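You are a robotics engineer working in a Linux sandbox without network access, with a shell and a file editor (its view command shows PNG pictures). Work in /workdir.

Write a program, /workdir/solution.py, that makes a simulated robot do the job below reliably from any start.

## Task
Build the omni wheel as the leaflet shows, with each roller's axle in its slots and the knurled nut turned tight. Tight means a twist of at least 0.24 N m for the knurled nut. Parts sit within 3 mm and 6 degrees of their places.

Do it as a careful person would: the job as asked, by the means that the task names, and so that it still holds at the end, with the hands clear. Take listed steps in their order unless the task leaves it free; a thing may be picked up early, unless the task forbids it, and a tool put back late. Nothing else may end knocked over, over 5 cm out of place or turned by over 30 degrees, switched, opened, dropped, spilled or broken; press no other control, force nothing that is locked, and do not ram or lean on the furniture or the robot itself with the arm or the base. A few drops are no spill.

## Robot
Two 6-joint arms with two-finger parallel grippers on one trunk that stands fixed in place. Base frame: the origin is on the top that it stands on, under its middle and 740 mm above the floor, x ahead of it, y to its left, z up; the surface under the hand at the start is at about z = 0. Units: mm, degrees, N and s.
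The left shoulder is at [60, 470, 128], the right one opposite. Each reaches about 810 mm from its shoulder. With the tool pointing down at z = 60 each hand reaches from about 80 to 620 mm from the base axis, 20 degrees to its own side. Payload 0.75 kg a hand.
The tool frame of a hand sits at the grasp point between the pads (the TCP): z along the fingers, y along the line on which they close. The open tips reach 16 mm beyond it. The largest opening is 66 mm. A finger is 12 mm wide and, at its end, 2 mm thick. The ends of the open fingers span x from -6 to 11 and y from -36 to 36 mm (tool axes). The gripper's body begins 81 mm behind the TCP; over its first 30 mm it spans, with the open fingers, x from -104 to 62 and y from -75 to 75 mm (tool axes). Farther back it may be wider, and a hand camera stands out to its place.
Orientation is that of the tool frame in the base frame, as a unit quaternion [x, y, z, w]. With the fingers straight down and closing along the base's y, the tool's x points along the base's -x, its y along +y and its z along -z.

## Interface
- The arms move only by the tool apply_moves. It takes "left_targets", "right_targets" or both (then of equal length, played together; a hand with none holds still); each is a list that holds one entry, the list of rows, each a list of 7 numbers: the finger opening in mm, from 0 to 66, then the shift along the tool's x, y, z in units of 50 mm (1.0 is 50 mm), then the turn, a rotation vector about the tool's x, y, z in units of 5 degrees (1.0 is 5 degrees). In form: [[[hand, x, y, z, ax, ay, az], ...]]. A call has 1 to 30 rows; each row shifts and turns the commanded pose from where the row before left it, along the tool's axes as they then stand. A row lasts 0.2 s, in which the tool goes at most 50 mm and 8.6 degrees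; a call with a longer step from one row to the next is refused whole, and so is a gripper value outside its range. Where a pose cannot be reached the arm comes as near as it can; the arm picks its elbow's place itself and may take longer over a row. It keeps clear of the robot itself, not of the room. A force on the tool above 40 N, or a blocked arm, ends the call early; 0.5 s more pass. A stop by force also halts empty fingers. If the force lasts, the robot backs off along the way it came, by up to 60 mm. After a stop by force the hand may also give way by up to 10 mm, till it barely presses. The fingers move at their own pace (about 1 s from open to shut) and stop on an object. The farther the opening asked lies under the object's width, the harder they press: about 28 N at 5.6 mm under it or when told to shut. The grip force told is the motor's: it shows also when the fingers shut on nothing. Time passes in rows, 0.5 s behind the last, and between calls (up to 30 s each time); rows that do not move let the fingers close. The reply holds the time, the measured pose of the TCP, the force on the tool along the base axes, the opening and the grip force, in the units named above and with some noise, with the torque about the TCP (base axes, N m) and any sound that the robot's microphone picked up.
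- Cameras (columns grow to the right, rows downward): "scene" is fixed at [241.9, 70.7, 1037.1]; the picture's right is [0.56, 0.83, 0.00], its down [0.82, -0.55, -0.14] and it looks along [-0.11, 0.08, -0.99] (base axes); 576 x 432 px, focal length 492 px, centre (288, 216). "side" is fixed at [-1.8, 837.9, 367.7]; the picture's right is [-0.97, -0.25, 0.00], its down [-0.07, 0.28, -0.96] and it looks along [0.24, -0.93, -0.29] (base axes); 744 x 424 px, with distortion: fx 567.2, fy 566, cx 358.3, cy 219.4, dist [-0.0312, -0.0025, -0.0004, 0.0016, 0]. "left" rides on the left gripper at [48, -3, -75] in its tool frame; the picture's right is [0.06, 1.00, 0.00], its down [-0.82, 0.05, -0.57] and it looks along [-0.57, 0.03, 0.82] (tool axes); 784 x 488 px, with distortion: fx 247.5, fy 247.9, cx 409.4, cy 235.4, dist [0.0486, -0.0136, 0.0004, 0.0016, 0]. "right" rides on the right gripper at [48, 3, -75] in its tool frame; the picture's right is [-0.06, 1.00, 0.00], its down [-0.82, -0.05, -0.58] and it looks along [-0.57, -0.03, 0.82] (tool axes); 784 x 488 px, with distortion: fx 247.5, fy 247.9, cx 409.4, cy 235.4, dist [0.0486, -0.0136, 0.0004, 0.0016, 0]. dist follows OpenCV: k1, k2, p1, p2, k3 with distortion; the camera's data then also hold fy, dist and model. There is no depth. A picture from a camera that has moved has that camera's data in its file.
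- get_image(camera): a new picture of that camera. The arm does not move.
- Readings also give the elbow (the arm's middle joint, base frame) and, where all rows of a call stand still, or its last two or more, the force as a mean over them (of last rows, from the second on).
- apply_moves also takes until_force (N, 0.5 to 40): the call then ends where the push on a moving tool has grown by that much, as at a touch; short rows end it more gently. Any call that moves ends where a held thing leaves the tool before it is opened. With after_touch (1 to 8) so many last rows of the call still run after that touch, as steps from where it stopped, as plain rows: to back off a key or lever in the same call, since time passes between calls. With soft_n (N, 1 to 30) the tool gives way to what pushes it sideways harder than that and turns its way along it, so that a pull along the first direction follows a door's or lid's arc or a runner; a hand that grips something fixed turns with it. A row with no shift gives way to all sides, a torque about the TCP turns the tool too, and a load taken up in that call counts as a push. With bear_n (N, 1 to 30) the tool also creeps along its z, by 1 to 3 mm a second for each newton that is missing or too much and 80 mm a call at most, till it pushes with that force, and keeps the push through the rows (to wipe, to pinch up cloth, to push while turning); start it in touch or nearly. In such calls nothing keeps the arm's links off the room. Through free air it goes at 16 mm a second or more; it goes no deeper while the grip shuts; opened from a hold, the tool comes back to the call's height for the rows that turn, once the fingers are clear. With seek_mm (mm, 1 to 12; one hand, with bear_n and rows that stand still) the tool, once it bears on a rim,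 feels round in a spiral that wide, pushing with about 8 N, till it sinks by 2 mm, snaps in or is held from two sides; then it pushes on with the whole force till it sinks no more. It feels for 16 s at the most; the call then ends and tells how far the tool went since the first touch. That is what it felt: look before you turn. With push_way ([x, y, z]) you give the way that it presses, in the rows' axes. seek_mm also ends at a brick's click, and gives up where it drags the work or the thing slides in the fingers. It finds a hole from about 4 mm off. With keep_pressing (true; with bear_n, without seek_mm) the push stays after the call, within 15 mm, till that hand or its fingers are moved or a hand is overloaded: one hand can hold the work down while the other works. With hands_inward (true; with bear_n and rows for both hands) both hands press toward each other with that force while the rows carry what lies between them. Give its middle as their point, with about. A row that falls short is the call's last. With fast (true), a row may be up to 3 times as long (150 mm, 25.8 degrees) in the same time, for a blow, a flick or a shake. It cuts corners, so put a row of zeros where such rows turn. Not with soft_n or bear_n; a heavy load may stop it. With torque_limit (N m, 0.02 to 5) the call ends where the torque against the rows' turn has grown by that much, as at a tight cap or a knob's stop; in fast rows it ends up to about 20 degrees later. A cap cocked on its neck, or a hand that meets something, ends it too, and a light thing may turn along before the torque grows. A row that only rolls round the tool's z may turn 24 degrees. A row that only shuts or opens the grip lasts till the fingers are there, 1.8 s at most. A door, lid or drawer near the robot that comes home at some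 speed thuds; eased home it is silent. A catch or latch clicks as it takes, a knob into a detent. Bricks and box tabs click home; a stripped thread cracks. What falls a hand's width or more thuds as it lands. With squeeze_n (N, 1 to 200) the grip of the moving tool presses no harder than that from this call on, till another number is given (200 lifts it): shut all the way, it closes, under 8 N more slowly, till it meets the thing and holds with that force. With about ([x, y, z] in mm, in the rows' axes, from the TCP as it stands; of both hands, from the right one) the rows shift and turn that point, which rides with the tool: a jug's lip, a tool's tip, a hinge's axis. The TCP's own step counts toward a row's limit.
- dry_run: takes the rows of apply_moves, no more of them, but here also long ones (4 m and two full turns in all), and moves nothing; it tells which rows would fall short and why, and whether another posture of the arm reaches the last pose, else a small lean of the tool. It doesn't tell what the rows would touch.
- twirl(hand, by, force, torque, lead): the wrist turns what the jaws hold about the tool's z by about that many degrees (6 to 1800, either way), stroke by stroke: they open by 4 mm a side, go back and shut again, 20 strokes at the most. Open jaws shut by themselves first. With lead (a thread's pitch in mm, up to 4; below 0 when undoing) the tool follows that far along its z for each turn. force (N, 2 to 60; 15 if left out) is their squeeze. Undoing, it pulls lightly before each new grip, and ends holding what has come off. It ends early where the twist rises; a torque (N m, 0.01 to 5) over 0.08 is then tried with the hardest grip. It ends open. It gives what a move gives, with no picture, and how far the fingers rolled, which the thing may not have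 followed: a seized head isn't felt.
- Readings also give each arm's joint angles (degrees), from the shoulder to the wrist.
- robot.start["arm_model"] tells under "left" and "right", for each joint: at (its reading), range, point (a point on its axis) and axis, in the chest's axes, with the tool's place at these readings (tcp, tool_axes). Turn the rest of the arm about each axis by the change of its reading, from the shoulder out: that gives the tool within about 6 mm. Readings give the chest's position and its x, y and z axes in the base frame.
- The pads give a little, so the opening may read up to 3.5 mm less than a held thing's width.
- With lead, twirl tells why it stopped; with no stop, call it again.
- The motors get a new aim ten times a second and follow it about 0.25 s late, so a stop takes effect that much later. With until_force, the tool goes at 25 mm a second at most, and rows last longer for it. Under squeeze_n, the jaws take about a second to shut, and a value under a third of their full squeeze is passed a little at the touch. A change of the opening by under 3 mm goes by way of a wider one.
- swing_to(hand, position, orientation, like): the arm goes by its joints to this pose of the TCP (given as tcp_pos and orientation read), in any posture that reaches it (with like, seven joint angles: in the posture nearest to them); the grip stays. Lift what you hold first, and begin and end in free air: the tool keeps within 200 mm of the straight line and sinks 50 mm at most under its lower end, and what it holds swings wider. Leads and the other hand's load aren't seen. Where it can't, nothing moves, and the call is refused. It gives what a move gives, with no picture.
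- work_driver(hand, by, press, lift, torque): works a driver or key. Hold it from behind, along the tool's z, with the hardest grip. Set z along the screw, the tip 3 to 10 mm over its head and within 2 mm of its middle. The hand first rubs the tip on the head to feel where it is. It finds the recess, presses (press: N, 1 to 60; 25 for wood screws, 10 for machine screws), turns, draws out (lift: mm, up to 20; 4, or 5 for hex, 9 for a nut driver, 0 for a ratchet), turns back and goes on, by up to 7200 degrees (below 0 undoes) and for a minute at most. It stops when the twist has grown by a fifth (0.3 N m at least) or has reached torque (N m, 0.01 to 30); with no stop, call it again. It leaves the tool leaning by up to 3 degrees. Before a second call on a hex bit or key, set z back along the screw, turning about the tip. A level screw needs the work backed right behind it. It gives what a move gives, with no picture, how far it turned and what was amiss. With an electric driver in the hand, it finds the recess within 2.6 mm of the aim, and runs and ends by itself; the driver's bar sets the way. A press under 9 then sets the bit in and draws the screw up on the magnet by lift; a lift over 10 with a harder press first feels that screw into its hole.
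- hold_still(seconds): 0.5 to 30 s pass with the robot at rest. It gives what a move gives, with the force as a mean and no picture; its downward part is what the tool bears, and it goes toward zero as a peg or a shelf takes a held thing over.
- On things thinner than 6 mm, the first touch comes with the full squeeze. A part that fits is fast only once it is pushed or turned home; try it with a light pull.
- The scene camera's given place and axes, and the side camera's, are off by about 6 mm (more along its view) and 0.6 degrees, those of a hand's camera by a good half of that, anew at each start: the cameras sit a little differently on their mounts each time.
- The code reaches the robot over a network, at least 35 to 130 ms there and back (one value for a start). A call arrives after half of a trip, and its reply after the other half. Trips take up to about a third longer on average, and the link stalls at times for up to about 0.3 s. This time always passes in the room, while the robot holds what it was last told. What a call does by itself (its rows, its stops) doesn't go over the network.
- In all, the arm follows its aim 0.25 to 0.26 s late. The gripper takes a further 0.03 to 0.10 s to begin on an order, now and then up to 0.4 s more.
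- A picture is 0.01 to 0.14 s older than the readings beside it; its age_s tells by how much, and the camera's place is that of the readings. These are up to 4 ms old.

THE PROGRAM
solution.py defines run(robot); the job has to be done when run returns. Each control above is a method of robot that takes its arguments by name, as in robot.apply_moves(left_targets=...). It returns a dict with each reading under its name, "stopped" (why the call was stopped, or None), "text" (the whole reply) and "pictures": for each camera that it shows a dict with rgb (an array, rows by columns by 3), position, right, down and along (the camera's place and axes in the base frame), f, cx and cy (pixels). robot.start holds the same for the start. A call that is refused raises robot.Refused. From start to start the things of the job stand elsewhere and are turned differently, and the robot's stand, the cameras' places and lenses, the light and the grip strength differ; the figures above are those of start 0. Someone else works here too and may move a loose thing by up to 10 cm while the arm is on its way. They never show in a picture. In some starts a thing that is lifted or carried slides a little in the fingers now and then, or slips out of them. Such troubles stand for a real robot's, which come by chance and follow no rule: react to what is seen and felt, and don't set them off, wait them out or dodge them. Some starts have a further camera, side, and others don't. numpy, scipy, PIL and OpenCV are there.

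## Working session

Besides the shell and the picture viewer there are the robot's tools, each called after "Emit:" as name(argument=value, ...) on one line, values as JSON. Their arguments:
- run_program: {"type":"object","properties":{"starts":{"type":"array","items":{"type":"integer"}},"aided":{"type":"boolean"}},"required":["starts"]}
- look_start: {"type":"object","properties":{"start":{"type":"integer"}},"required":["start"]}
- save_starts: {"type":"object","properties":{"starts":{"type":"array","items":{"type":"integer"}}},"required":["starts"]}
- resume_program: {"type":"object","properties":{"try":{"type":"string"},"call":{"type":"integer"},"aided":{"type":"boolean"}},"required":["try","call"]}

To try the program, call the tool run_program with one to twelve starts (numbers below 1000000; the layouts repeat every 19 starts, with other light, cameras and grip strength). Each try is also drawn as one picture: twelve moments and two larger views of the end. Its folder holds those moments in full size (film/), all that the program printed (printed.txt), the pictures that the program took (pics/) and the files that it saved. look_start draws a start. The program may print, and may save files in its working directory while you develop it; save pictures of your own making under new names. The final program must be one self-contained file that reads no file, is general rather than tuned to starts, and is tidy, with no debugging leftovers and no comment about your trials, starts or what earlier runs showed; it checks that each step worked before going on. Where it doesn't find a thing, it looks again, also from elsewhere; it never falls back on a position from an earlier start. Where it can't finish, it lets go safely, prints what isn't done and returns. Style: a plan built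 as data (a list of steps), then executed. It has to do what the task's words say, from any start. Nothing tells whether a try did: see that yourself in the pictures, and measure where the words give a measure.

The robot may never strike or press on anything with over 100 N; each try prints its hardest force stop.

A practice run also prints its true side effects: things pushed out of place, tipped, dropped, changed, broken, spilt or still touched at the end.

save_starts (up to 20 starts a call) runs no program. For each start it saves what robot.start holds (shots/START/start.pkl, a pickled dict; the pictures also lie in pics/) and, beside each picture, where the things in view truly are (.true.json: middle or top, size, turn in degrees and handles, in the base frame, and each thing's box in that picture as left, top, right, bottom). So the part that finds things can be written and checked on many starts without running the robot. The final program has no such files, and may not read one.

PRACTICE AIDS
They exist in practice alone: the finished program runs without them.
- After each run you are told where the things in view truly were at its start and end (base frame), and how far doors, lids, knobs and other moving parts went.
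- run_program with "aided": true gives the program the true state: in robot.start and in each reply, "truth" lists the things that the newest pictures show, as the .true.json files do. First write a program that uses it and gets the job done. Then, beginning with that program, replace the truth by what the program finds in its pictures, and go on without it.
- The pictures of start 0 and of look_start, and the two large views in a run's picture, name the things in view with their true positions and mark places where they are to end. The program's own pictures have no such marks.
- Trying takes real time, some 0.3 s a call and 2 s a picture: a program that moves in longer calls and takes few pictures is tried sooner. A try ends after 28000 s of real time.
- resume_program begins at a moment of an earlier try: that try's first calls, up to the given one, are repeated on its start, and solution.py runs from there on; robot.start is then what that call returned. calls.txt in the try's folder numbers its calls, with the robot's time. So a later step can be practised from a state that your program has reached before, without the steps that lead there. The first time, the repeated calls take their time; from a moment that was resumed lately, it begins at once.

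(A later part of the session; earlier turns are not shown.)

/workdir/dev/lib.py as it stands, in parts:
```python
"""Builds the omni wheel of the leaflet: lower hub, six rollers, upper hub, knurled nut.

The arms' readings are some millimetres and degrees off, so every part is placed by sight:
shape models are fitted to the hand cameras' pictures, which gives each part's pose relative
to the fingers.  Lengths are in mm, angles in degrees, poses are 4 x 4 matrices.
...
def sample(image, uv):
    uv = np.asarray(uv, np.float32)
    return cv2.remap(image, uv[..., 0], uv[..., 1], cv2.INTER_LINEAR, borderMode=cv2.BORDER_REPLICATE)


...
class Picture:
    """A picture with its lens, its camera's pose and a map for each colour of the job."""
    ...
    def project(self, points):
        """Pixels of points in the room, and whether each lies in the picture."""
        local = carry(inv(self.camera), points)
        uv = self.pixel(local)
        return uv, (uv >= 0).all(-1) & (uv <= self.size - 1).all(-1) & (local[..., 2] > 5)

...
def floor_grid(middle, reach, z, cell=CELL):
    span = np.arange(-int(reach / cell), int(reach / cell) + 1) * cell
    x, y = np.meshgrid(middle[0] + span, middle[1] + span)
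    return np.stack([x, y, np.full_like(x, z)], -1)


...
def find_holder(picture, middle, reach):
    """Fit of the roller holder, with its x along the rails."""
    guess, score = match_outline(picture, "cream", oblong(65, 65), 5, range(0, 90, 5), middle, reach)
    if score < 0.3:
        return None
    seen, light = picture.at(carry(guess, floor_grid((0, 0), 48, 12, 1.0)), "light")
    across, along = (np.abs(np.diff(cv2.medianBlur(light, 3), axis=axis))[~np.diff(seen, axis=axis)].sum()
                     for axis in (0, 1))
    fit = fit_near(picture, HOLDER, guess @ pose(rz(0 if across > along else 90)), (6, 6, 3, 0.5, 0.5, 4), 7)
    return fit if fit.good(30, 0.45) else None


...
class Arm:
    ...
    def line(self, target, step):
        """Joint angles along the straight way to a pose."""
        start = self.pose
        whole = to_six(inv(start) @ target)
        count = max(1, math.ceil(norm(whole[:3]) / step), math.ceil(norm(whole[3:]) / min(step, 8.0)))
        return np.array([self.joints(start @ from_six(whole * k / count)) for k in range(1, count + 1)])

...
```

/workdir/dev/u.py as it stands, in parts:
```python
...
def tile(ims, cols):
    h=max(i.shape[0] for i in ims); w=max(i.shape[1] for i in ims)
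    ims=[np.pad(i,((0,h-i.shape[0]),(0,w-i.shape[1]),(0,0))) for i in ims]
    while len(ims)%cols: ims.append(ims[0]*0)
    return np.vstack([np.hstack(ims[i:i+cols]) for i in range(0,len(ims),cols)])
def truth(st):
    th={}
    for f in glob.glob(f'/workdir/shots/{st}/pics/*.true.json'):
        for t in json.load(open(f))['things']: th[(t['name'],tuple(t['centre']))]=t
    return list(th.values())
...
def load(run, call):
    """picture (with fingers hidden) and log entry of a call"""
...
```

View /workdir/dev/v.png

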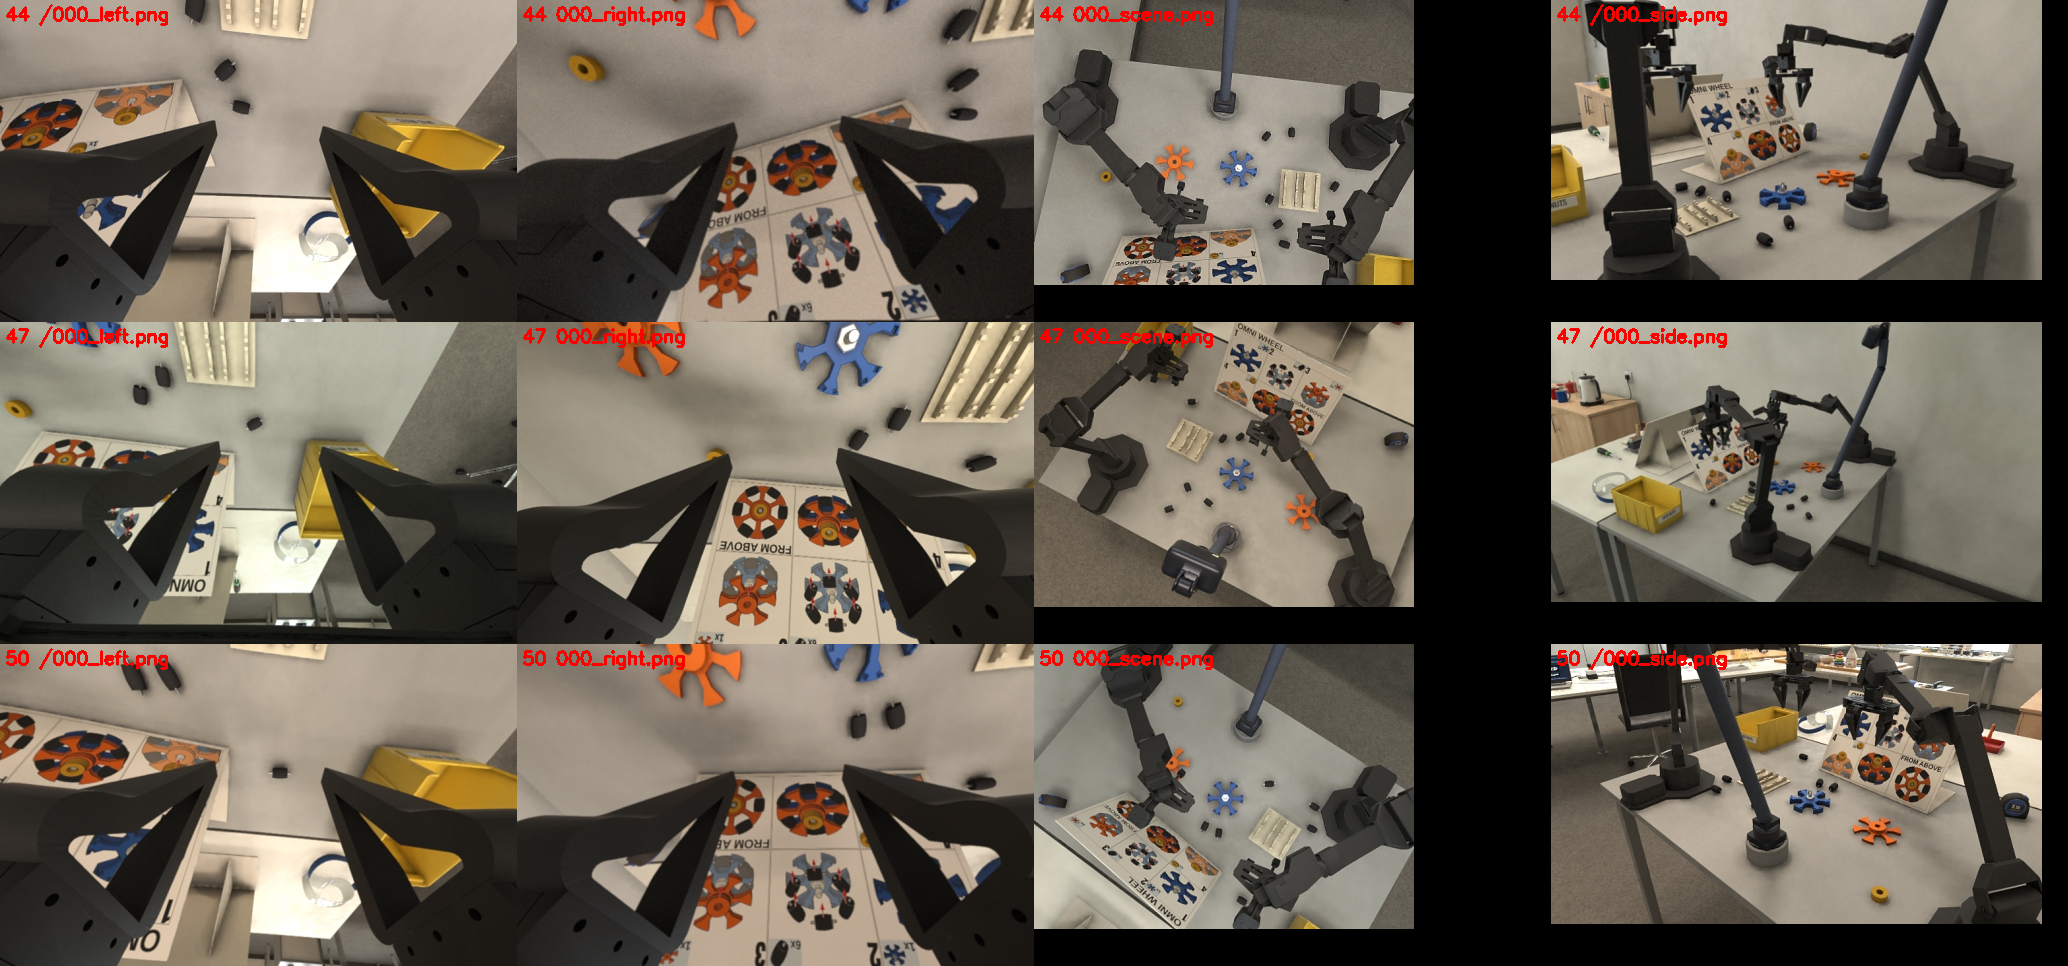

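View /workdir/runs/027_start44/film.png

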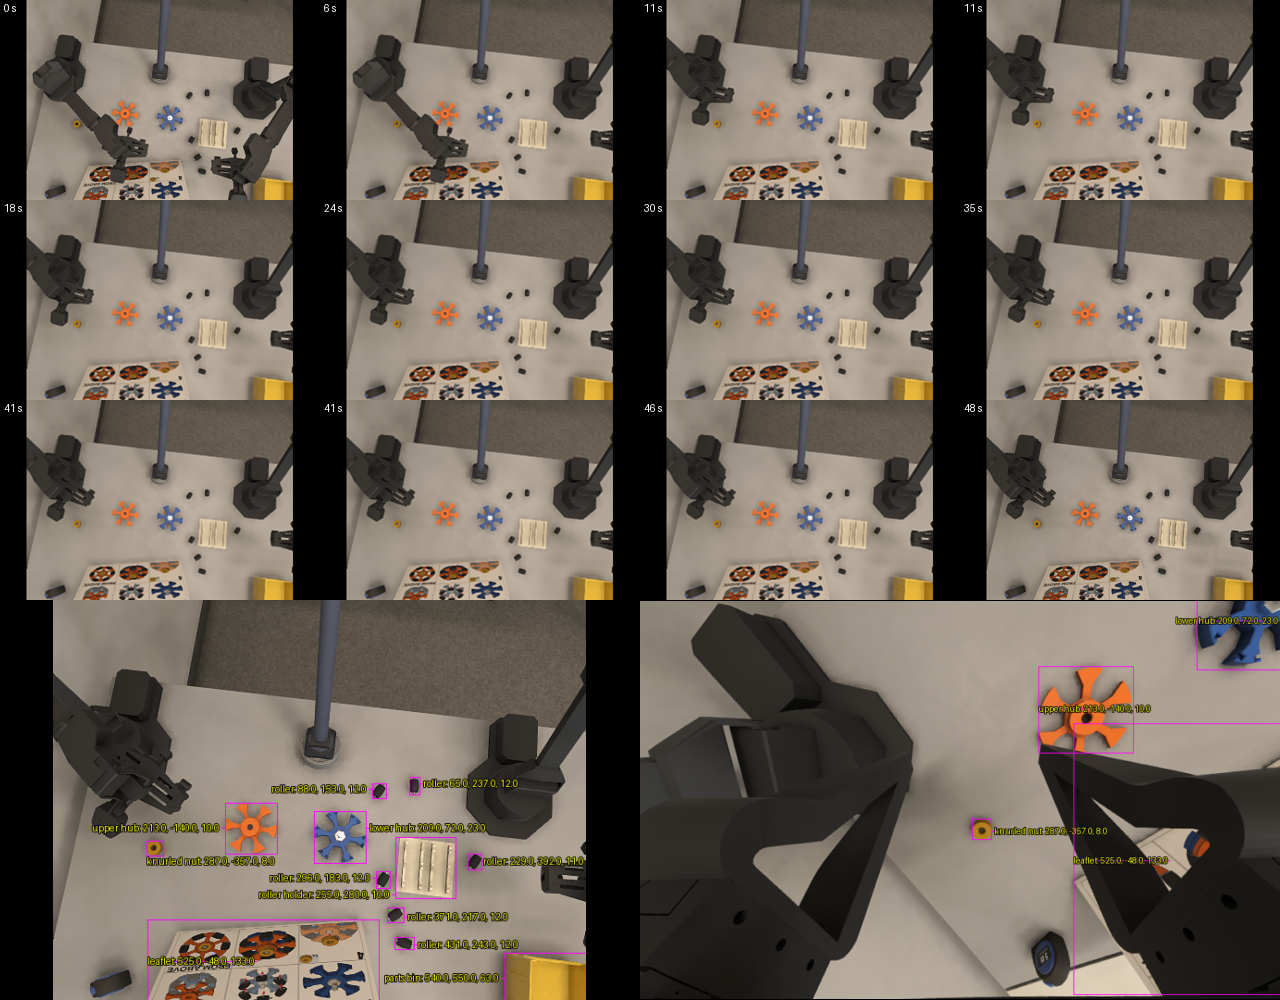

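```bash
cd /workdir && head -8 runs/027_start44/calls.txt | cut -c1-300; cd dev; python3 - <<'E'
from u import *
for s in range(19):
    th=truth(s)
    d={t['name']:t['centre'] for t in th}
    st=pickle.load(open(f'/workdir/shots/{s}/start.pkl','rb'))
    print(s,'holder',d.get('roller holder'),'hub',d.get('lower hub'),'upper',d.get('upper hub'),'nut',d.get('knurled nut'),'tape',d.get('tape measure'),'leaf',d.get('leaflet'), 'Rq',st['right_joint angles'][:2])
ims=[]
for s in (6,9,12,15):
    st=pickle.load(open(f'/workdir/shots/{s}/start.pkl','rb'))
    p=Picture(st['pictures']['scene'])
    fl=floor_grid((300,-400),300,0,1.0)
    uv,seen=p.project(fl)
    im=(sample(p.image,uv)*seen[...,None]).astype(np.uint8)[...,::-1].copy()
    for y in range(-700,-99,50):
        cv2.line(im,(0,y+700),(40,y+700),(0,0,255)); cv2.putText(im,str(y),(42,y+704),0,.4,(0,0,255))
    ims.append(im)
cv2.imwrite('v.png',tile(ims,2))
E
```

```text
1 0.8 s swing_to
2 3.4 s apply_moves
3 6.1 s apply_moves
4 6.9 s swing_to
5 9.8 s apply_moves
6 11.4 s apply_moves
7 13.1 s apply_moves
8 14.7 s apply_moves
0 holder [205.0, 230.0, 10.0] hub [173.0, -14.0, 23.0] upper [257.0, -190.0, 10.0] nut [184.0, -312.0, 8.0] tape None leaf [477.0, -19.0, 133.0] Rq [55.1, 34.0]
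1 holder [255.0, 230.0, 10.0] hub [203.0, -40.0, 23.0] upper [138.0, -259.0, 10.0] nut [259.0, -351.0, 8.0] tape None leaf [491.0, -48.0, 133.0] Rq [53.2, 23.4]
2 holder [305.0, 230.0, 10.0] hub [347.0, -62.0, 23.0] upper [82.0, -176.0, 10.0] nut [347.0, -226.0, 8.0] tape None leaf [580.0, -25.0, 133.0] Rq [52.6, 20.1]
3 holder [155.0, 230.0, 10.0] hub [150.0, 16.0, 23.0] upper [190.0, -189.0, 10.0] nut [16.0, -125.0, 8.0] tape None leaf [430.0, 2.0, 133.0] Rq [64.1, 42.6]
4 holder [305.0, 230.0, 10.0] hub [323.0, 7.0, 23.0] upper [310.0, -191.0, 10.0] nut [313.0, -312.0, 8.0] tape None leaf [587.0, 16.0, 133.0] Rq [52.7, 20.9]
5 holder [305.0, 130.0, 10.0] hub [266.0, -76.0, 23.0] upper [210.0, -348.0, 10.0] nut [388.0, -88.0, 8.0] tape None leaf [569.0, -66.0, 133.0] Rq [39.1, 1.9]
6 holder [255.0, 280.0, 10.0] hub [209.0, 72.0, 23.0] upper [213.0, -140.0, 10.0] nut [287.0, -357.0, 8.0] tape [590.0, -390.0, 33.0] leaf [525.0, -48.0, 133.0] Rq [54.4, 30.0]
7 holder [305.0, 230.0, 10.0] hub [334.0, 14.0, 23.0] upper [381.0, -200.0, 10.0] nut [224.0, -337.0, 8.0] tape None leaf [582.0, -14.0, 133.0] Rq [54.7, 31.7]
8 holder [91.0, 197.0, 10.0] hub [243.0, -57.0, 23.0] upper [240.0, -260.0, 10.0] nut [108.0, -346.0, 8.0] tape None leaf [463.0, -65.0, 133.0] Rq [60.4, 17.7]
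9 holder [255.0, 280.0, 10.0] hub [217.0, 71.0, 23.0] upper [201.0, -198.0, 10.0] nut [390.0, -135.0, 8.0] tape None leaf [550.0, 78.0, 133.0] Rq [63.9, 40.9]
10 holder [255.0, 180.0, 10.0] hub [194.0, -27.0, 23.0] upper [253.0, -263.0, 10.0] nut [55.0, -168.0, 8.0] tape [590.0, -490.0, 33.0] leaf [501.0, -128.0, 133.0] Rq [0.1, -3.8]
11 holder [255.0, 180.0, 10.0] hub [303.0, 5.0, 23.0] upper [275.0, -174.0, 10.0] nut [185.0, -373.0, 8.0] tape None leaf [531.0, -131.0, 133.0] Rq [51.5, 14.2]
12 holder [255.0, 280.0, 10.0] hub [252.0, 77.0, 23.0] upper [257.0, -146.0, 10.0] nut [58.0, -265.0, 8.0] tape [590.0, -390.0, 33.0] leaf [537.0, -10.0, 133.0] Rq [54.2, 28.6]
13 holder [305.0, 230.0, 10.0] hub [305.0, 20.0, 23.0] upper [309.0, -155.0, 10.0] nut [389.0, -297.0, 8.0] tape None leaf [572.0, -45.0, 133.0] Rq [51.4, 13.7]
14 holder [305.0, 130.0, 10.0] hub [312.0, -129.0, 23.0] upper [310.0, -369.0, 10.0] nut [168.0, -243.0, 8.0] tape None leaf [604.0, -73.0, 133.0] Rq [51.4, 14.1]
15 holder [305.0, 230.0, 10.0] hub [364.0, -10.0, 23.0] upper [154.0, -130.0, 10.0] nut [393.0, -280.0, 8.0] tape None leaf [591.0, -46.0, 133.0] Rq [55.5, 36.7]
16 holder [305.0, 230.0, 10.0] hub [285.0, 11.0, 23.0] upper [337.0, -158.0, 10.0] nut [150.0, -277.0, 8.0] tape None leaf [606.0, 47.0, 133.0] Rq [56.2, 43.2]
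17 holder [255.0, 180.0, 10.0] hub [247.0, -18.0, 23.0] upper [214.0, -245.0, 10.0] nut [384.0, -263.0, 8.0] tape None leaf [532.0, -10.0, 133.0] Rq [61.4, 24.3]
18 holder [305.0, 230.0, 10.0] hub [260.0, 36.0, 23.0] upper [316.0, -171.0, 10.0] nut [165.0, -254.0, 8.0] tape None leaf [574.0, 5.0, 133.0] Rq [63.1, 34.3]
```

View /workdir/dev/v.png

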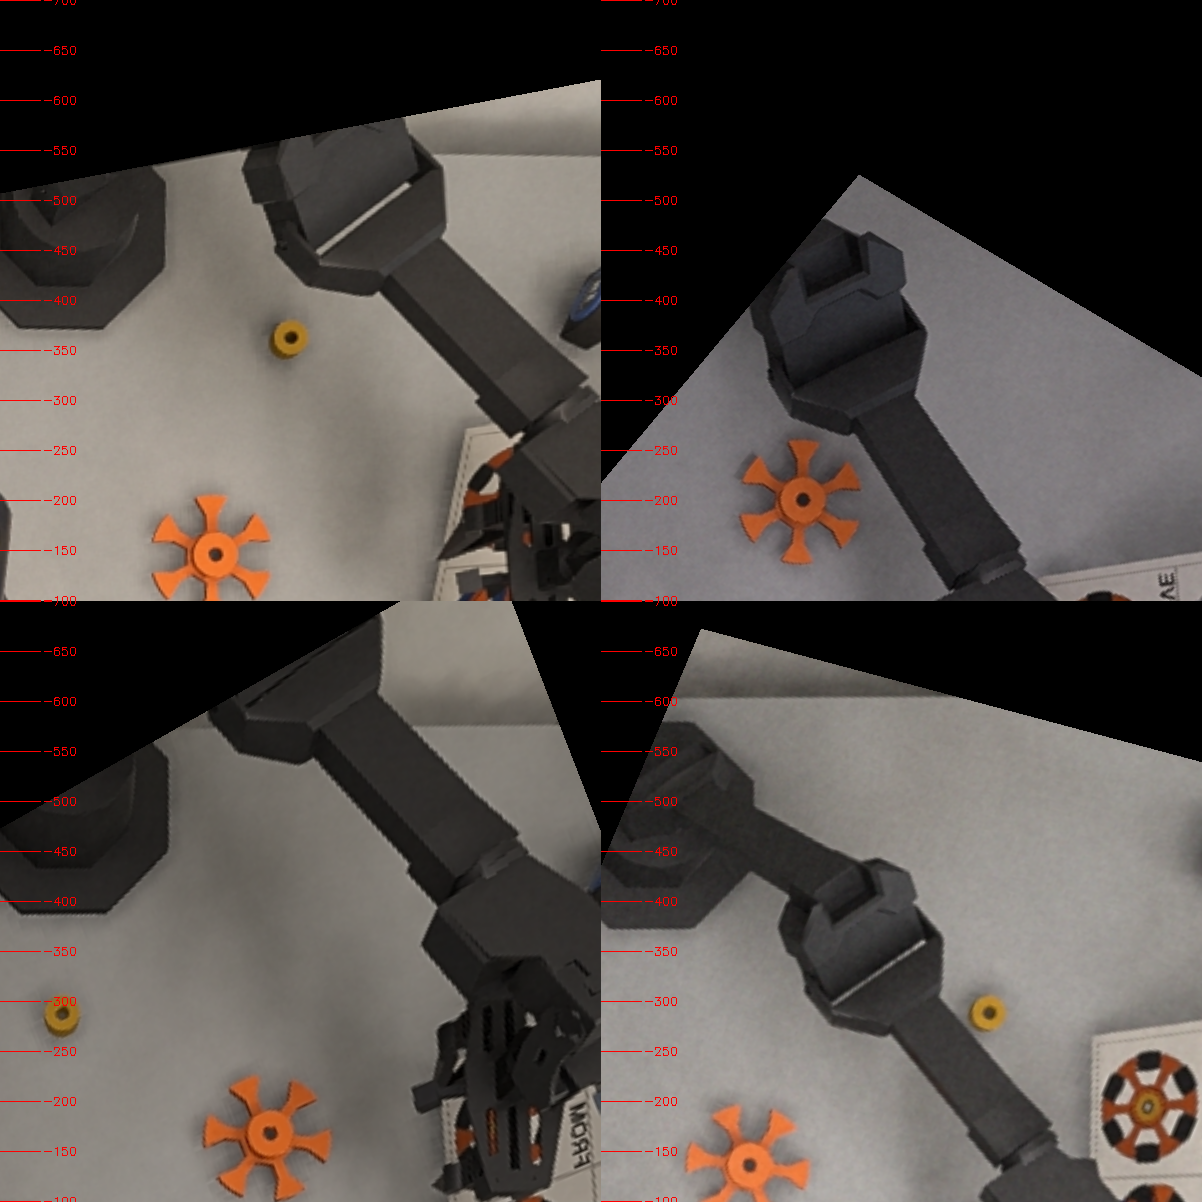

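```bash
cd /workdir && grep -n "start_nut" -A22 runs/027_start46/trace.txt | head -60 | cut -c1-400; grep -n "does not follow" -B14 runs/027_start48/trace.txt | head -30 | cut -c1-400
```

```text
437:335   566 start_nut
438-335   566   take right nut@(112.6 -346.9 0.0 h0.0 t0.0)
439-335   566     approach right nut@(112.6 -346.9 0.0 h0.0 t0.0)
440-336   571         TEXT right hand out of reach, approached as far as the arm can: row 22 (row 22: the arm would meet the robot's body; short by 5.0 mm and 2.0 degrees)
441-336   571         resume
442-338   573         TEXT right hand out of reach, approached as far as the arm can: row 4 (row 4: the arm would meet the robot's body; short by 6.0 mm and 2.0 degrees)
443-338   573         resume
444-340   575         TEXT right hand out of reach, approached as far as the arm can: row 1 (row 1: the arm would meet the robot's body; short by 3.0 mm and 1.0 degrees)
445-340   575         !! move the right arm does not follow
446-340   575       !! approach the right arm does not follow
447-340   575     !! take the right arm does not follow
448:340   575   !! start_nut the right arm does not follow
449-340   575 free_hands
450-340   575 survey
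451-340   575   search lower hub
452-340   575         resume
453-342   579         move right to (270.0 -470.0 250.0 h180.0 t0.0) miss [ 3.4  0.2 -0.2] roll 0
454-343   579           fit orange fit((249.8 -56.8 16.0 h1.0 t0.0),98,0.88)
455-343   579         notice [holder@(78.8 199.0 0.0 h3.6 t0.0) nut@(112.6 -346.9 0.0 h0.0 t0.0) lower hub@(249.8 -56.8 0.0 h1.0 t0.0)]
456-343   579       overlook leaflet (374.0 -68.0 0.0 h3.0 t0.0) bin [386. 376.]
457-343   579 inspect
458-344   585     move right to (256.1 -43.2 105.0 h-114.7 t0.0) miss [ 3.5 -0.6  1.8] roll -0
459-345   585     fit orange fit((249.1 -56.5 16.7 h1.3 t0.9),256,0.77)
460-345   585     see_nut None true [([108.0, -346.0, 8.0], 128.0, 0)]
461-345   585   = {0, 1, 2, 3, 4, 5} True None
462:345   585 start_nut
463-345   585   take right nut@(112.6 -346.9 0.0 h0.0 t0.0)
464-345   585     approach right nut@(112.6 -346.9 0.0 h0.0 t0.0)
465-346   588         TEXT right hand out of reach, approached as far as the arm can: row 13 (row 13: the arm would meet the robot's body; short by 9.0 mm and 1.0 degrees)
466-346   588         resume
467-348   590         TEXT right hand out of reach, approached as far as the arm can: row 4 (row 4: the arm would meet the robot's body; short by 6.0 mm and 1.0 degrees)
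468-348   590         resume
469-350   592         TEXT right hand out of reach, approached as far as the arm can: row 1 (row 1: the arm would meet the robot's body; short by 4.0 mm and 1.0 degrees)
470-350   592         !! move the right arm does not follow
471-350   592       !! approach the right arm does not follow
472-350   592     !! take the right arm does not follow
473:350   592   !! start_nut the right arm does not follow
474-350   592 free_hands
475-350   592 survey
476-350   592   search lower hub
477-350   592         resume
478-351   595         move right to (270.0 -470.0 250.0 h180.0 t0.0) miss [4.1 0.1 1.4] roll 0
479-352   595           fit orange fit((249.8 -56.8 16.0 h1.0 t0.0),94,0.83)
480-352   595         notice [holder@(78.8 199.0 0.0 h3.6 t0.0) nut@(112.6 -346.9 0.0 h0.0 t0.0) lower hub@(249.8 -56.8 0.0 h1.0 t0.0)]
481-352   595       overlook leaflet (374.0 -68.0 0.0 h3.0 t0.0) bin [386. 376.]
482-352   595 inspect
483-353   602     move right to (256.0 -43.2 105.0 h-114.7 t0.0) miss [ 3.7 -1.   1.3] roll -0
484-354   602     fit orange fit((249.0 -56.7 16.6 h1.2 t0.9),246,0.73)
485-354   602     see_nut None true [([108.0, -346.0, 8.0], 128.0, 0)]
486-354   602   = {0, 1, 2, 3, 4, 5} True None
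487:354   602 start_nut
488-354   602   take right nut@(112.6 -346.9 0.0 h0.0 t0.0)
489-354   602     approach right nut@(112.6 -346.9 0.0 h0.0 t0.0)
490-355   605         TEXT right hand out of reach, approached as far as the arm can: row 12 (row 12: the arm would meet the robot's body; short by 4.0 mm and 0.0 degrees)
491-355   605         resume
492-357   607         TEXT right hand out of reach, approached as far as the arm can: row 4 (row 4: the arm would meet the robot's body; short by 6.0 mm and 1.0 degrees)
493-357   607         resume
494-359   609         TEXT right hand out of reach, approached as far as the arm can: row 1 (row 1: the arm would meet the robot's body; short by 4.0 mm and 1.0 degrees)
495-359   609         !! move the right arm does not follow
496-359   609       !! approach the right arm does not follow
542-337   659     seat False [ 0.5  1.6  1.7  0.  -2.3 -1.1] 16 0.25
543-337   659     seat True [-0.2  0.2 -1.   0.  -1.9  0.9] 46 0.61
544-337   659     seat True [ 0.  -0.3  0.4  0.  -1.7  0.5] 48 0.80
545-337   659       fit blue fit((191.9 -24.2 0.0 h47.3 t0.3),259,0.66)
546-337   659     notice [lower hub@(191.9 -24.2 0.0 h47.3 t0.0)]
547-337   659   = {0, 1, 2, 4, 5} False None
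548-337   659 add_roller
549-337   659   take right roller@(-148.5 -405.7 11.5 h-1.0 t0.0)
550-337   659     approach right roller@(-148.5 -405.7 11.5 h-1.0 t0.0)
551-338   666         TEXT right hand out of reach, approached as far as the arm can: row 26 (row 26: the arm would meet the robot's body; short by 7.0 mm and 2.0 degrees)
552-339   666         resume
553-341   668         TEXT right hand out of reach, approached as far as the arm can: row 1 (row 1: the arm would meet the robot's body; short by 4.0 mm and 0.0 degrees)
554-341   668         resume
555-343   669         TEXT right hand out of reach, approached as far as the arm can: row 1 (row 1: the arm would meet the robot's body; short by 4.0 mm and 0.0 degrees)
556:343   669         !! move the right arm does not follow
557:343   669       !! approach the right arm does not follow
558:343   669     !! take the right arm does not follow
559:343   669   !! add_roller the right arm does not follow
```

```bash
cd /workdir && for s in 39 43 48 51; do echo == $s; grep -n " tighten" -A90 runs/027_start$s/trace.txt | grep -v nudge | cut -c1-200 | tail -75; done
```

```text
== 39
725:488   870 tighten
726-488   870   around_nut right 113.52 2
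727-489   872       turn 76 stop False roll 113 twist 0.03 F[ 3.1  5.1 -2.8] (190.4 -141.6 57.4 h135.6 t0.8)
731-494   880       descend 
732-495   882     turn 6 stop False roll 119 twist -0.07 F[-0.8 -1.5  2.2] (191.0 -143.9 56.4 h129.2 t0.5)
733-496   883     set_grip 0.0 -> 32.4
734-497   887     move left to (168.4 35.0 150.0 h105.2 t1.2) miss [2.5 1.2 1.2] roll -1
735-498   892     sweep left tip [185.6 -33.5 109.1] q [ 76.3   8.7 116.6  -4.5   0.5   4. ] F[ 1.8 -9.5 -0.6]
736-499   894     sweep left tip [198.9 -90.7  44.6] q [ 76.4  25.1 105.5   0.1  -4.3  -0.8] F[-1.8  7.9  2.6]
737-504   901     press left 20 F[ 1.1 -5.8 33.6]
738-505   903     turn 2 stop False roll 121 twist 0.11 F[0.4 3.8 9.8] (191.0 -143.9 56.1 h126.9 t0.5)
739-506   904     turn 2 stop False roll 123 twist 0.21 F[-1.9 -5.1  4.6] (191.0 -144.0 56.0 h124.8 t0.5)
740-507   906     turn 2 stop False roll 126 twist 0.23 F[-2.3 -4.8  4.5] (190.8 -143.9 56.0 h122.5 t0.5)
741-508   908     turn 2 stop False roll 128 twist 0.26 F[-1.2 -1.2  4.7] (190.6 -143.9 55.9 h120.1 t0.5)
742-509   910     turn 2 stop False roll 130 twist 0.30 F[-0.5 -0.6  6.3] (190.3 -144.1 55.8 h117.9 t0.4)
743-510   912     turn 2 stop False roll 133 twist 0.32 F[-2.5 -0.8  2. ] (190.1 -144.0 55.8 h115.4 t0.5)
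744-511   913     turn 2 stop False roll 135 twist 0.33 F[-1.8  1.5  6. ] (189.9 -143.9 55.8 h113.1 t0.5)
745-512   915     turn 2 stop False roll 137 twist 0.44 F[-2.5  0.6  3.5] (189.6 -143.8 55.6 h110.9 t0.5)
746-513   916     press right 0 F[ 3.9  9.4 -5.4]
747-514   917     set_grip 44.0 -> 43.9
748-515   920     sweep left tip [200.6 -90.6  46.7] q [ 76.4  24.9 105.4   4.7  -4.   -5.3] F[ 0.9  0.7 -5.5]
749-516   923     sweep left tip [185.5 -34.  110. ] q [ 76.3   8.6 116.8  13.6   0.  -14.3] F[ 2.8 -9.7 -2.7]
750-517   927     sweep left tip [167.2  45.7 132.6] q [75.8 18.3 80.5 -0.5 81.5  0.2] F[-4.  11.6 -4.2]
751-518   927     fit orange fit((189.3 -142.2 16.0 h-12.8 t0.5),285,0.93)
752-518   927     see_nut 35.0 true [([191.0, -141.0, 43.0], 97.0, 0)]
753-518   927   = twists [np.float64(0.4096079597387867)] true [([191.0, -141.0, 43.0], 97.0, 0)] [([191.0, -141.0, 23.0], -132.0, 0)]
754-518   927 clear_hands
755-519   932     move left to (270.0 470.0 250.0 h180.0 t0.0) miss [ 5.  -0.1 -9.4] roll 0
756-521   936     resume
757-523   941     move right to (270.0 -470.0 250.0 h180.0 t0.0) miss [ 3.4 -0.8 -3.3] roll -0
== 43
743-521   891       see_nut 34.3 true [([237.0, -106.0, 43.0], 127.0, 0)]
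748-526   899       descend 
749-527   900       turn 0 stop False roll 103 twist 0.04 F[1.9 1.9 3.7] (239.8 -108.1 56.7 h140.1 t0.1)
750-528   902     turn 6 stop False roll 109 twist 0.01 F[-1.6 -3.3  1.3] (240.4 -109.0 55.2 h134.1 t0.3)
751-529   903     set_grip 0.0 -> 32.8
752-530   907     move left to (174.8 61.6 150.0 h110.0 t2.6) miss [-0.6  2.9 -2.2] roll -4
753-531   912     sweep left tip [195.   -7.8 109.8] q [ 75.2   5.3 121.8  -2.   -1.4   1.6] F[ 2.4 -9.4 -1.7]
754-532   914     sweep left tip [211.9 -62.2  45.6] q [ 75.3  21.9 111.7   2.9  -7.4  -3.5] F[-1.9  8.2  2.4]
755-537   921     press left 20 F[ 0.6 -3.9 34.7]
756-538   922     turn 2 stop False roll 111 twist 0.23 F[-3.  -3.9 -0.4] (240.3 -109.5 54.9 h132.6 t0.3)
757-539   924     turn 2 stop False roll 113 twist 0.34 F[-3.9 -5.8  0.5] (239.6 -109.7 55.1 h130.6 t0.4)
758-540   926     turn 2 stop False roll 116 twist 0.33 F[-0.7 -1.1  5.4] (239.5 -109.9 55.0 h128.0 t0.2)
759-541   928     turn 2 stop False roll 119 twist 0.27 F[-1.1 -0.6  5.9] (239.4 -110.0 54.8 h125.0 t0.2)
760-542   930     turn 2 stop False roll 121 twist 0.25 F[1.2 1.9 7.6] (239.2 -110.0 54.7 h122.2 t0.2)
761-543   931     turn 2 stop False roll 124 twist 0.19 F[0.1 1.9 7. ] (238.7 -110.0 54.3 h119.8 t0.3)
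762-544   933     turn 2 stop False roll 127 twist 0.13 F[0.  1.4 4.4] (238.6 -110.0 54.2 h117.1 t0.4)
763-545   935     turn 2 stop False roll 129 twist 0.08 F[0.1 1.8 6.7] (238.5 -110.0 54.1 h114.8 t0.4)
764-546   937     turn 2 stop False roll 131 twist 0.18 F[-2.2 -1.7  6. ] (238.6 -110.3 54.0 h112.5 t0.4)
765-547   938     turn 2 stop False roll 133 twist 0.29 F[-3.1 -5.   3.9] (238.6 -110.5 54.0 h110.3 t0.5)
766-548   940     turn 2 stop False roll 135 twist 0.40 F[-2.3 -5.3  4.5] (238.4 -110.3 54.0 h108.4 t0.5)
767-549   942     turn 2 stop False roll 137 twist 0.49 F[-4.6 -7.7  5.4] (237.9 -110.4 54.0 h106.4 t0.5)
768-550   944     turn 2 stop False roll 140 twist 0.51 F[-4.9 -5.1  4.2] (237.6 -110.3 53.9 h103.9 t0.6)
769-551   945     turn 2 stop False roll 143 twist 0.41 F[-5.2 -5.2  2.7] (237.3 -110.2 53.9 h101.0 t0.6)
770-552   947     turn 2 stop False roll 146 twist 0.34 F[-4.5 -5.2  2.2] (237.0 -110.1 53.8 h98.3 t0.5)
771-553   949     turn 2 stop False roll 148 twist 0.34 F[-4.  -2.5  5.4] (236.9 -109.9 53.8 h95.8 t0.6)
772-554   951     turn 2 stop False roll 151 twist 0.22 F[-4.7 -5.2  0.1] (236.8 -109.9 53.7 h92.6 t0.7)
773-555   952     turn 2 stop False roll 154 twist 0.16 F[-2.2 -1.7  4.5] (236.6 -109.5 53.4 h90.1 t0.5)
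774-556   954     turn 2 stop False roll 157 twist 0.10 F[-2.6 -0.8  2.4] (236.5 -109.5 53.3 h87.2 t0.6)
775-557   956     turn 2 stop False roll 159 twist 0.03 F[-2.3 -0.1  4.2] (236.5 -109.2 53.3 h84.6 t0.6)
776-558   957     press right 0 F[ 2.3  5.2 -7.1]
777-559   958     set_grip 44.0 -> 43.5
778-560   961     sweep left tip [211.6 -63.2  46.8] q [ 75.3  21.9 111.5   2.6  -7.2  -3.5] F[-0.5  1.1 -5.4]
779-561   963     sweep left tip [195.7  -7.4 109. ] q [ 75.3   5.4 122.   12.1  -1.9 -13. ] F[ 2.3 -8.5 -2.5]
780-562   968     sweep left tip [173.5  71.8 133.9] q [74.1 13.6 87.4 -0.8 79.3  0.2] F[-2.6 10.1 -2.1]
781-563   968     fit orange fit((236.5 -108.3 15.5 h-27.6 t0.6),277,0.92)
782-563   968     see_nut 36.0 true [([234.0, -106.0, 43.0], 123.0, 0)]
783-563   968   = twists [np.float64(0.2798744591737456), np.float64(0.30972785440210515)] true [([234.0, -106.0, 43.0], 123.0, 0)] [([234.0, -106.0, 23.0], 153.0, 0)]
784:563   968 tighten
785-563   968   around_nut right 104.02 2
786-564   969       turn -54 stop False roll 105 twist -0.04 F[ 0.6  1.2 -3.7] (236.8 -109.1 56.4 h139.4 t0.5)
787-565   971     turn 6 stop False roll 110 twist -0.02 F[ 1.1  0.1 -1.9] (236.9 -108.8 57.0 h134.0 t0.5)
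788-566   972     set_grip 0.0 -> 32.0
789-567   974     move left to (175.0 62.5 150.0 h110.0 t2.5) miss [-0.7  1.9 -0.6] roll -4
790-568   978     sweep left tip [195.1  -6.5 110.2] q [ 75.1   5.1 122.   -0.4  -1.3  -0.5] F[ 1.3 -9.5 -2. ]
791-569   980     sweep left tip [212.6 -63.   45.6] q [ 75.2  22.  111.6   2.6  -7.5  -3. ] F[-1.8  7.9  1.7]
792-574   987     press left 20 F[-2.4 -0.1 34.4]
793-575   989     turn 2 stop False roll 111 twist 0.18 F[-0.7 -0.2 -1.5] (236.1 -109.0 57.9 h132.6 t0.7)
794-576   990     turn 2 stop False roll 113 twist 0.36 F[-2.1 -2.   1. ] (234.7 -109.7 57.7 h130.6 t0.6)
795-577   992     turn 2 stop False roll 116 twist 0.35 F[-3.5 -4.8 -1.5] (234.0 -109.8 57.5 h128.5 t0.7)
796-578   994     turn 2 stop False roll 118 twist 0.38 F[-2.8 -1.8  0.4] (233.5 -109.7 57.4 h126.1 t0.7)
797-579   996     turn 2 stop False roll 121 twist 0.36 F[-5.9 -3.5 -1.1] (232.9 -109.5 57.6 h123.3 t0.8)
798-580   998     turn 2 stop False roll 124 twist 0.35 F[-4.1 -3.8  0.1] (232.4 -109.2 57.6 h120.9 t0.7)
799-581   999     turn 2 stop False roll 126 twist 0.36 F[-5.1 -4.9 -0.1] (231.9 -108.6 57.6 h118.4 t0.9)
800-582  1001     turn 2 stop False roll 129 twist 0.21 F[-4.4 -1.  -0.8] (231.5 -108.1 57.8 h115.5 t1.0)
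801-583  1003     turn 2 stop False roll 131 twist 0.39 F[-2.7  1.9 -0.2] (231.8 -107.4 57.8 h113.8 t1.1)
802-584  1005     turn 2 stop False roll 133 twist 0.41 F[-5.5 -1.1 -0.7] (230.9 -107.5 57.9 h111.4 t1.0)
803-585  1006     turn 2 stop False roll 136 twist 0.33 F[-1.7  3.7  0.5] (230.7 -107.0 57.8 h108.6 t1.2)
804-586  1008     turn 2 stop False roll 139 twist 0.27 F[-5.5 -4.  -1.6] (230.3 -106.7 58.0 h105.7 t1.1)
805-587  1010     turn 2 stop False roll 141 twist 0.24 F[-6.  -1.3 -2.5] (230.1 -106.5 58.1 h103.5 t1.1)
806-588  1012     turn 2 stop False roll 144 twist 0.22 F[-5.2 -0.6  0.1] (229.8 -106.2 58.2 h100.6 t1.1)
807-589  1013     turn 2 stop False roll 147 twist 0.23 F[-5.5  0.   0.1] (229.9 -105.6 58.4 h98.5 t1.1)
808-590  1015     turn 2 stop False roll 149 twist 0.14 F[-4.5  1.2 -0.1] (229.8 -105.2 58.4 h95.6 t1.1)
809-591  1017     turn 2 stop False roll 151 twist 0.43 F[-5.9  0.9  0.1] (229.6 -105.1 58.4 h94.2 t1.1)
810-592  1018     press right 0 F[ 2.6  5.7 -4.1]
811-593  1019     set_grip 44.0 -> 44.0
812-594  1022     sweep left tip [211.4 -63.4  47.3] q [ 75.4  21.8 111.6   2.8  -7.5  -3. ] F[-0.2  0.3 -6.8]
813-595  1024     sweep left tip [195.4  -7.6 109.8] q [ 75.4   5.3 122.   13.   -1.9 -13.6] F[ 2.3 -8.8 -2.7]
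814-596  1028     sweep left tip [174.6  71.7 134.1] q [74.  13.5 87.4 -0.8 79.2 -0.1] F[-3.4 10.  -2.5]
815-597  1028     fit orange fit((229.3 -113.8 14.7 h-40.1 t0.5),221,0.87)
816-597  1028     see_nut 35.7 true [([228.0, -111.0, 43.0], 110.0, 0)]
817-597  1028   = twists [np.float64(0.2798744591737456), np.float64(0.30972785440210515), np.float64(0.3993879321719451)] true [([228.0, -111.0, 43.0], 110.0, 0)] [([228.0, -111.0, 23.0], 140.0, 0)]
818-597  1028 clear_hands
819-598  1033     move left to (270.0 470.0 250.0 h180.0 t0.0) miss [ 2.7  0.2 -5.7] roll 0
820-601  1042     resume
821-603  1044     move right to (270.0 -470.0 250.0 h180.0 t0.0) miss [ 1.5 -0.1  1.1] roll -0
== 48
910-588  1107       overlook leaflet (402.0 -140.0 0.0 h9.0 t0.0) bin [432. 378.]
911-588  1107 inspect
912-589  1113     move right to (196.7 -19.9 105.0 h-106.9 t0.0) miss [ 3.2 -1.3  1.7] roll -0
913-590  1113     fit orange fit((190.9 -34.0 16.4 h39.5 t0.2),232,0.73)
914-590  1113     see_nut 35.0 true [([191.0, -36.0, 43.0], 21.0, 0)]
915-590  1113   = {0, 1, 2, 3, 4, 5} True 34.965414948475086
916:590  1113 tighten
917-590  1113   around_nut right 115.74 2
918-591  1118       move right to (192.3 -35.3 103.0 h137.6 t0.0) miss [ 0.7 -1.2 -1.3] roll 116
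919-592  1118       fit orange fit((190.6 -34.6 16.5 h39.4 t0.7),220,0.85)
920-592  1118       see_nut 34.8 true [([191.0, -36.0, 43.0], 21.0, 0)]
925-597  1125       descend 
926-598  1126       turn -0 stop False roll 116 twist 0.01 F[0.9 2.3 3.9] (192.2 -36.4 58.0 h137.3 t0.2)
927-599  1128     turn 6 stop False roll 121 twist -0.04 F[0.8 0.2 3.3] (191.7 -37.7 53.9 h131.7 t0.4)
928-600  1129     set_grip 0.0 -> 32.4
929-601  1133     move left to (130.0 133.7 150.0 h100.7 t3.0) miss [ 1.5  1.2 -1.8] roll 1
930-602  1137     sweep left tip [147.9  64.2 111.3] q [ 76.8  -9.4 138.6  -0.7  -4.   -0.3] F[ 2.1 -9.3 -1.8]
931-603  1140     sweep left tip [158.1   7.   47.7] q [ 76.9   9.8 130.3   0.5 -14.2  -1. ] F[-1.3  7.8  3.4]
932-608  1146     press left 20 F[-0.4 -3.9 32.8]
933-609  1148     turn 2 stop False roll 123 twist 0.10 F[-1.5 -4.1  1. ] (191.7 -36.7 53.9 h129.7 t0.4)
934-610  1150     turn 2 stop False roll 126 twist 0.26 F[1.  1.  5.6] (191.4 -36.7 53.9 h127.6 t0.4)
935-611  1152     turn 2 stop False roll 128 twist 0.34 F[-1.4 -2.4  2.9] (191.1 -36.6 53.8 h125.5 t0.4)
936-612  1154     turn 2 stop False roll 130 twist 0.47 F[0.2 0.2 7.4] (191.0 -37.0 53.9 h123.5 t0.5)
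937-613  1156     turn 2 stop False roll 132 twist 0.41 F[ 1.4  4.3 10.7] (190.8 -36.9 53.8 h121.1 t0.4)
938-614  1157     turn 2 stop False roll 134 twist 0.49 F[ 0.5  2.3 10.1] (190.0 -37.4 53.4 h118.9 t0.6)
939-615  1159     turn 2 stop False roll 137 twist 0.55 F[1.8 1.8 7.5] (189.8 -37.4 53.4 h116.5 t0.6)
940-616  1161     turn 2 stop False roll 140 twist 0.47 F[0.7 2.8 6.2] (189.3 -37.2 53.4 h113.9 t0.5)
941-617  1163     turn 2 stop False roll 142 twist 0.48 F[-0.8 -0.3  5.2] (188.8 -37.6 53.3 h111.0 t0.7)
942-618  1164     turn 2 stop False roll 145 twist 0.42 F[-1.2  0.5  4.9] (188.6 -37.4 53.5 h108.5 t0.6)
943-619  1166     turn 2 stop False roll 147 twist 0.41 F[-1.5  0.   5.3] (188.4 -37.2 53.4 h106.2 t0.6)
944-620  1168     turn 2 stop False roll 150 twist 0.41 F[-2.8 -1.4  4.8] (188.2 -37.2 53.3 h103.4 t0.6)
945-621  1170     turn 2 stop False roll 152 twist 0.36 F[-1.9 -1.2  5.2] (188.1 -37.1 53.3 h101.0 t0.5)
946-622  1171     turn 2 stop False roll 155 twist 0.27 F[-2.7 -2.8  4.3] (188.1 -37.4 53.3 h98.4 t0.6)
947-623  1173     turn 2 stop False roll 158 twist 0.26 F[-1.6 -1.2  4.3] (187.8 -37.1 53.2 h95.8 t0.6)
948-624  1174     press right 0 F[1.6 7.8 0.3]
949-625  1175     set_grip 44.0 -> 44.0
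950-626  1178     sweep left tip [159.4   6.4  49.6] q [ 76.9   9.7 130.2   1.7 -14.2  -2.3] F[ 1.5 -0.3 -7.9]
951-627  1180     sweep left tip [146.4  64.2 110.5] q [ 77.2  -9.4 138.6   5.9  -3.9  -6.3] F[ 1.6 -9.6 -3.3]
952-628  1184     sweep left tip [130.8 144.  135. ] q [ 79.2  -2.1 107.1  -0.7  74.7   0.4] F[-1.   8.2 -2.4]
953-629  1184     fit orange fit((187.6 -35.0 16.5 h34.9 t0.6),302,0.92)
954-629  1184     see_nut 35.6 true [([189.0, -37.0, 43.0], 8.0, 0)]
955-629  1184   = twists [np.float64(0.329748462173728), 0.0] true [([189.0, -37.0, 43.0], 8.0, 0)] [([189.0, -37.0, 23.0], -145.0, 0)]
956:629  1184 tighten
957-629  1184   around_nut right 116.48 2
958-630  1186       turn -41 stop False roll 117 twist 0.04 F[ 1.7  4.8 -0.7] (187.7 -38.2 53.1 h136.8 t0.6)
962-635  1192       descend 
963-636  1194     turn 6 stop False roll 122 twist -0.02 F[-2.6 -7.3 -0.6] (189.5 -34.5 58.3 h131.3 t0.5)
964-637  1195     set_grip 0.0 -> 32.9
965-638  1197     move left to (130.0 135.7 150.0 h100.8 t3.0) miss [-1.1  1.5 -1.6] roll 1
966-639  1201     sweep left tip [148.6  66.9 110.9] q [ 76.7  -9.8 138.9   0.2  -3.6  -1.1] F[ 2.9 -8.8 -2.5]
967-640  1204     sweep left tip [158.7   9.2  48.7] q [ 76.7   9.3 130.6  -0.7 -13.9  -0.2] F[-2.2  7.5  2.7]
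968-645  1210     press left 20 F[-0.2 -3.  32.7]
969-646  1212     turn 2 stop False roll 123 twist 0.33 F[-2.1 -6.8 -0.2] (188.6 -34.4 58.1 h130.4 t0.5)
970-647  1214     turn 2 stop False roll 125 twist 0.27 F[-3.2 -8.4  0.6] (188.4 -34.6 58.0 h128.1 t0.7)
971-648  1216     turn 2 stop False roll 128 twist 0.27 F[1.2 1.4 5.2] (188.3 -34.5 57.9 h125.2 t0.6)
972-649  1217     turn 2 stop False roll 131 twist 0.22 F[0.2 0.8 7.1] (188.1 -34.3 57.8 h122.6 t0.5)
973-650  1219     turn 2 stop False roll 133 twist 0.24 F[-0.9 -2.7  3.2] (188.3 -34.5 57.8 h120.1 t0.5)
974-651  1221     turn 2 stop False roll 137 twist 0.08 F[-0.9 -3.5  3.2] (188.4 -34.6 57.8 h117.0 t0.6)
975-652  1222     turn 2 stop False roll 139 twist 0.14 F[-1.4 -5.2  2.9] (188.4 -34.5 57.8 h114.7 t0.6)
976-653  1224     turn 2 stop False roll 141 twist 0.19 F[-2.  -5.8  0.4] (188.3 -34.6 57.7 h112.6 t0.7)
977-654  1226     turn 2 stop False roll 143 twist 0.30 F[0.2 1.7 5. ] (188.2 -34.4 57.6 h110.7 t0.6)
978-655  1228     turn 2 stop False roll 146 twist 0.33 F[-2.1 -5.6  0.4] (187.8 -34.0 57.6 h107.8 t0.6)
979-656  1230     turn 2 stop False roll 148 twist 0.38 F[-0.2  1.8  4.7] (187.6 -33.6 57.6 h105.7 t0.5)
980-657  1231     turn 2 stop False roll 150 twist 0.43 F[-1.4 -1.   4.4] (186.6 -33.7 57.6 h103.5 t0.6)
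981-658  1232     press right 0 F[3.9 8.3 4.5]
982-659  1234     set_grip 44.0 -> 44.0
983-660  1236     sweep left tip [159.7   9.   49.7] q [ 76.6   9.3 130.6  -0.  -14.   -0.4] F[ 0.   0.2 -7.8]
984-661  1239     sweep left tip [147.   66.1 111.5] q [ 77.   -9.8 139.    3.7  -3.9  -4.3] F[ 2.6 -7.5 -3.4]
985-662  1243     sweep left tip [130.8 146.2 135.8] q [ 79.3  -2.4 107.3  -0.9  75.    0.1] F[-1.6  8.4 -3.1]
986-663  1243     fit orange fit((187.4 -35.3 16.2 h31.5 t0.6),274,0.92)
987-663  1243     see_nut 35.7 true [([188.0, -36.0, 43.0], 3.0, 0)]
988-663  1243   = twists [np.float64(0.329748462173728), 0.0, np.float64(0.3998590507713031)] true [([188.0, -36.0, 43.0], 3.0, 0)] [([188.0, -36.0, 23.0], -148.0, 0)]
989-663  1243 clear_hands
990-664  1247     move left to (270.0 470.0 250.0 h180.0 t0.0) miss [ 2.3  0.1 -7.4] roll 0
991-667  1256     move right to (270.0 -470.0 250.0 h180.0 t0.0) miss [ 2.4  1.  -4.9] roll 0
== 51
561:442   715 tighten
562-442   715   around_nut right 93.11 2
563-443   717       turn 78 stop False roll 93 twist -0.04 F[ 4.4  9.8 -1.6] (299.2 14.8 56.7 h151.0 t0.6)
567-448   726       descend 
568-449   728     turn 6 stop False roll 99 twist 0.01 F[-2.4 -4.  -0.1] (300.4 12.3 56.4 h144.6 t0.7)
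569-450   729     set_grip 0.0 -> 32.2
570-451   732     move left to (208.7 172.2 150.0 h113.6 t0.2) miss [ 0.2 -1.6 -1.6] roll 3
571-452   736     sweep left tip [243.6 107.9 112. ] q [ 63.4 -10.6 140.2  -1.7  -4.4   0.9] F[ 3.7 -7.7 -2.7]
572-453   739     sweep left tip [267.1  55.9  48.4] q [ 63.9   8.9 132.2   0.5 -15.   -1. ] F[-3.7  6.3  2. ]
573-458   746     press left 20 F[-1.4 -1.8 33.4]
574-459   748     turn 2 stop False roll 100 twist 0.24 F[-1.9 -3.9  1.7] (300.3 11.9 56.2 h143.1 t0.7)
575-460   750     turn 2 stop False roll 103 twist 0.25 F[-4.7 -8.1 -0.8] (299.9 12.0 56.2 h140.9 t0.7)
576-461   752     turn 2 stop False roll 105 twist 0.30 F[2.6 4.9 8.1] (299.7 12.0 56.0 h138.6 t0.7)
577-462   754     turn 2 stop False roll 107 twist 0.37 F[3.3 5.2 7.4] (299.5 12.0 56.0 h136.2 t0.7)
578-463   756     turn 2 stop False roll 110 twist 0.39 F[3.4 6.  8.9] (299.2 12.1 56.0 h134.0 t0.6)
579-464   758     turn 2 stop False roll 112 twist 0.41 F[-1.6 -2.8  4.8] (299.3 11.9 56.0 h131.6 t0.7)
580-465   759     turn 2 stop False roll 115 twist 0.43 F[-2.1 -4.3  4.2] (299.1 11.9 56.0 h129.0 t0.6)
581-466   761     press right 0 F[ 4.4  9.3 -6.5]
582-467   762     set_grip 44.0 -> 43.9
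583-468   765     sweep left tip [268.9  55.1  51.6] q [ 63.6   8.6 132.   -0.4 -14.9  -0.4] F[ 0.   0.9 -7.6]
584-469   767     sweep left tip [242.4 108.4 110.8] q [ 63.7 -10.6 140.5   2.3  -4.8  -2.2] F[ 4.6 -8.2 -3.6]
585-470   771     sweep left tip [205.4 180.6 134.9] q [ 64.1  -3.2 108.7  -0.8  74.3   0.5] F[-4.3  7.6 -2.5]
586-471   771     fit orange fit((297.8 12.2 13.4 h35.4 t0.8),242,0.91)
587:471   771   !! tighten the wheel is not where it was
588-471   771 free_hands
589-473   775 survey
590-473   775   search lower hub
591-474   779         move left to (270.0 470.0 250.0 h180.0 t0.0) miss [ 4.6 -0.2 -7.3] roll -0
592-475   784         resume
593-477   787         move right to (270.0 -470.0 250.0 h180.0 t0.0) miss [0.7 0.5 0.8] roll -0
594-478   787           fit orange fit((297.4 11.3 16.0 h37.3 t0.0),61,0.75)
595-478   787         notice [holder@(306.4 229.8 0.0 h-0.1 t0.0) lower hub@(297.4 11.3 0.0 h37.3 t0.0)]
596-478   787       overlook leaflet (478.0 -34.0 0.0 h-4.5 t0.0) bin [480. 428.]
597-478   787 inspect
598-479   794     move left to (304.3 -2.1 105.0 h117.4 t0.0) miss [ 0.2  0.  -0.4] roll -0
599-480   794     fit orange fit((298.3 12.7 16.3 h35.4 t0.4),259,0.79)
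600-480   794     see_nut 33.7 true [([296.0, 11.0, 43.0], 174.0, 0)]
601-480   794   = {0, 1, 2, 3, 4, 5} True 33.685779529598165
602-480   794 clear_hands
603-481   799     move left to (270.0 470.0 250.0 h180.0 t0.0) miss [ 3.6 -1.5 -8.1] roll -0
```

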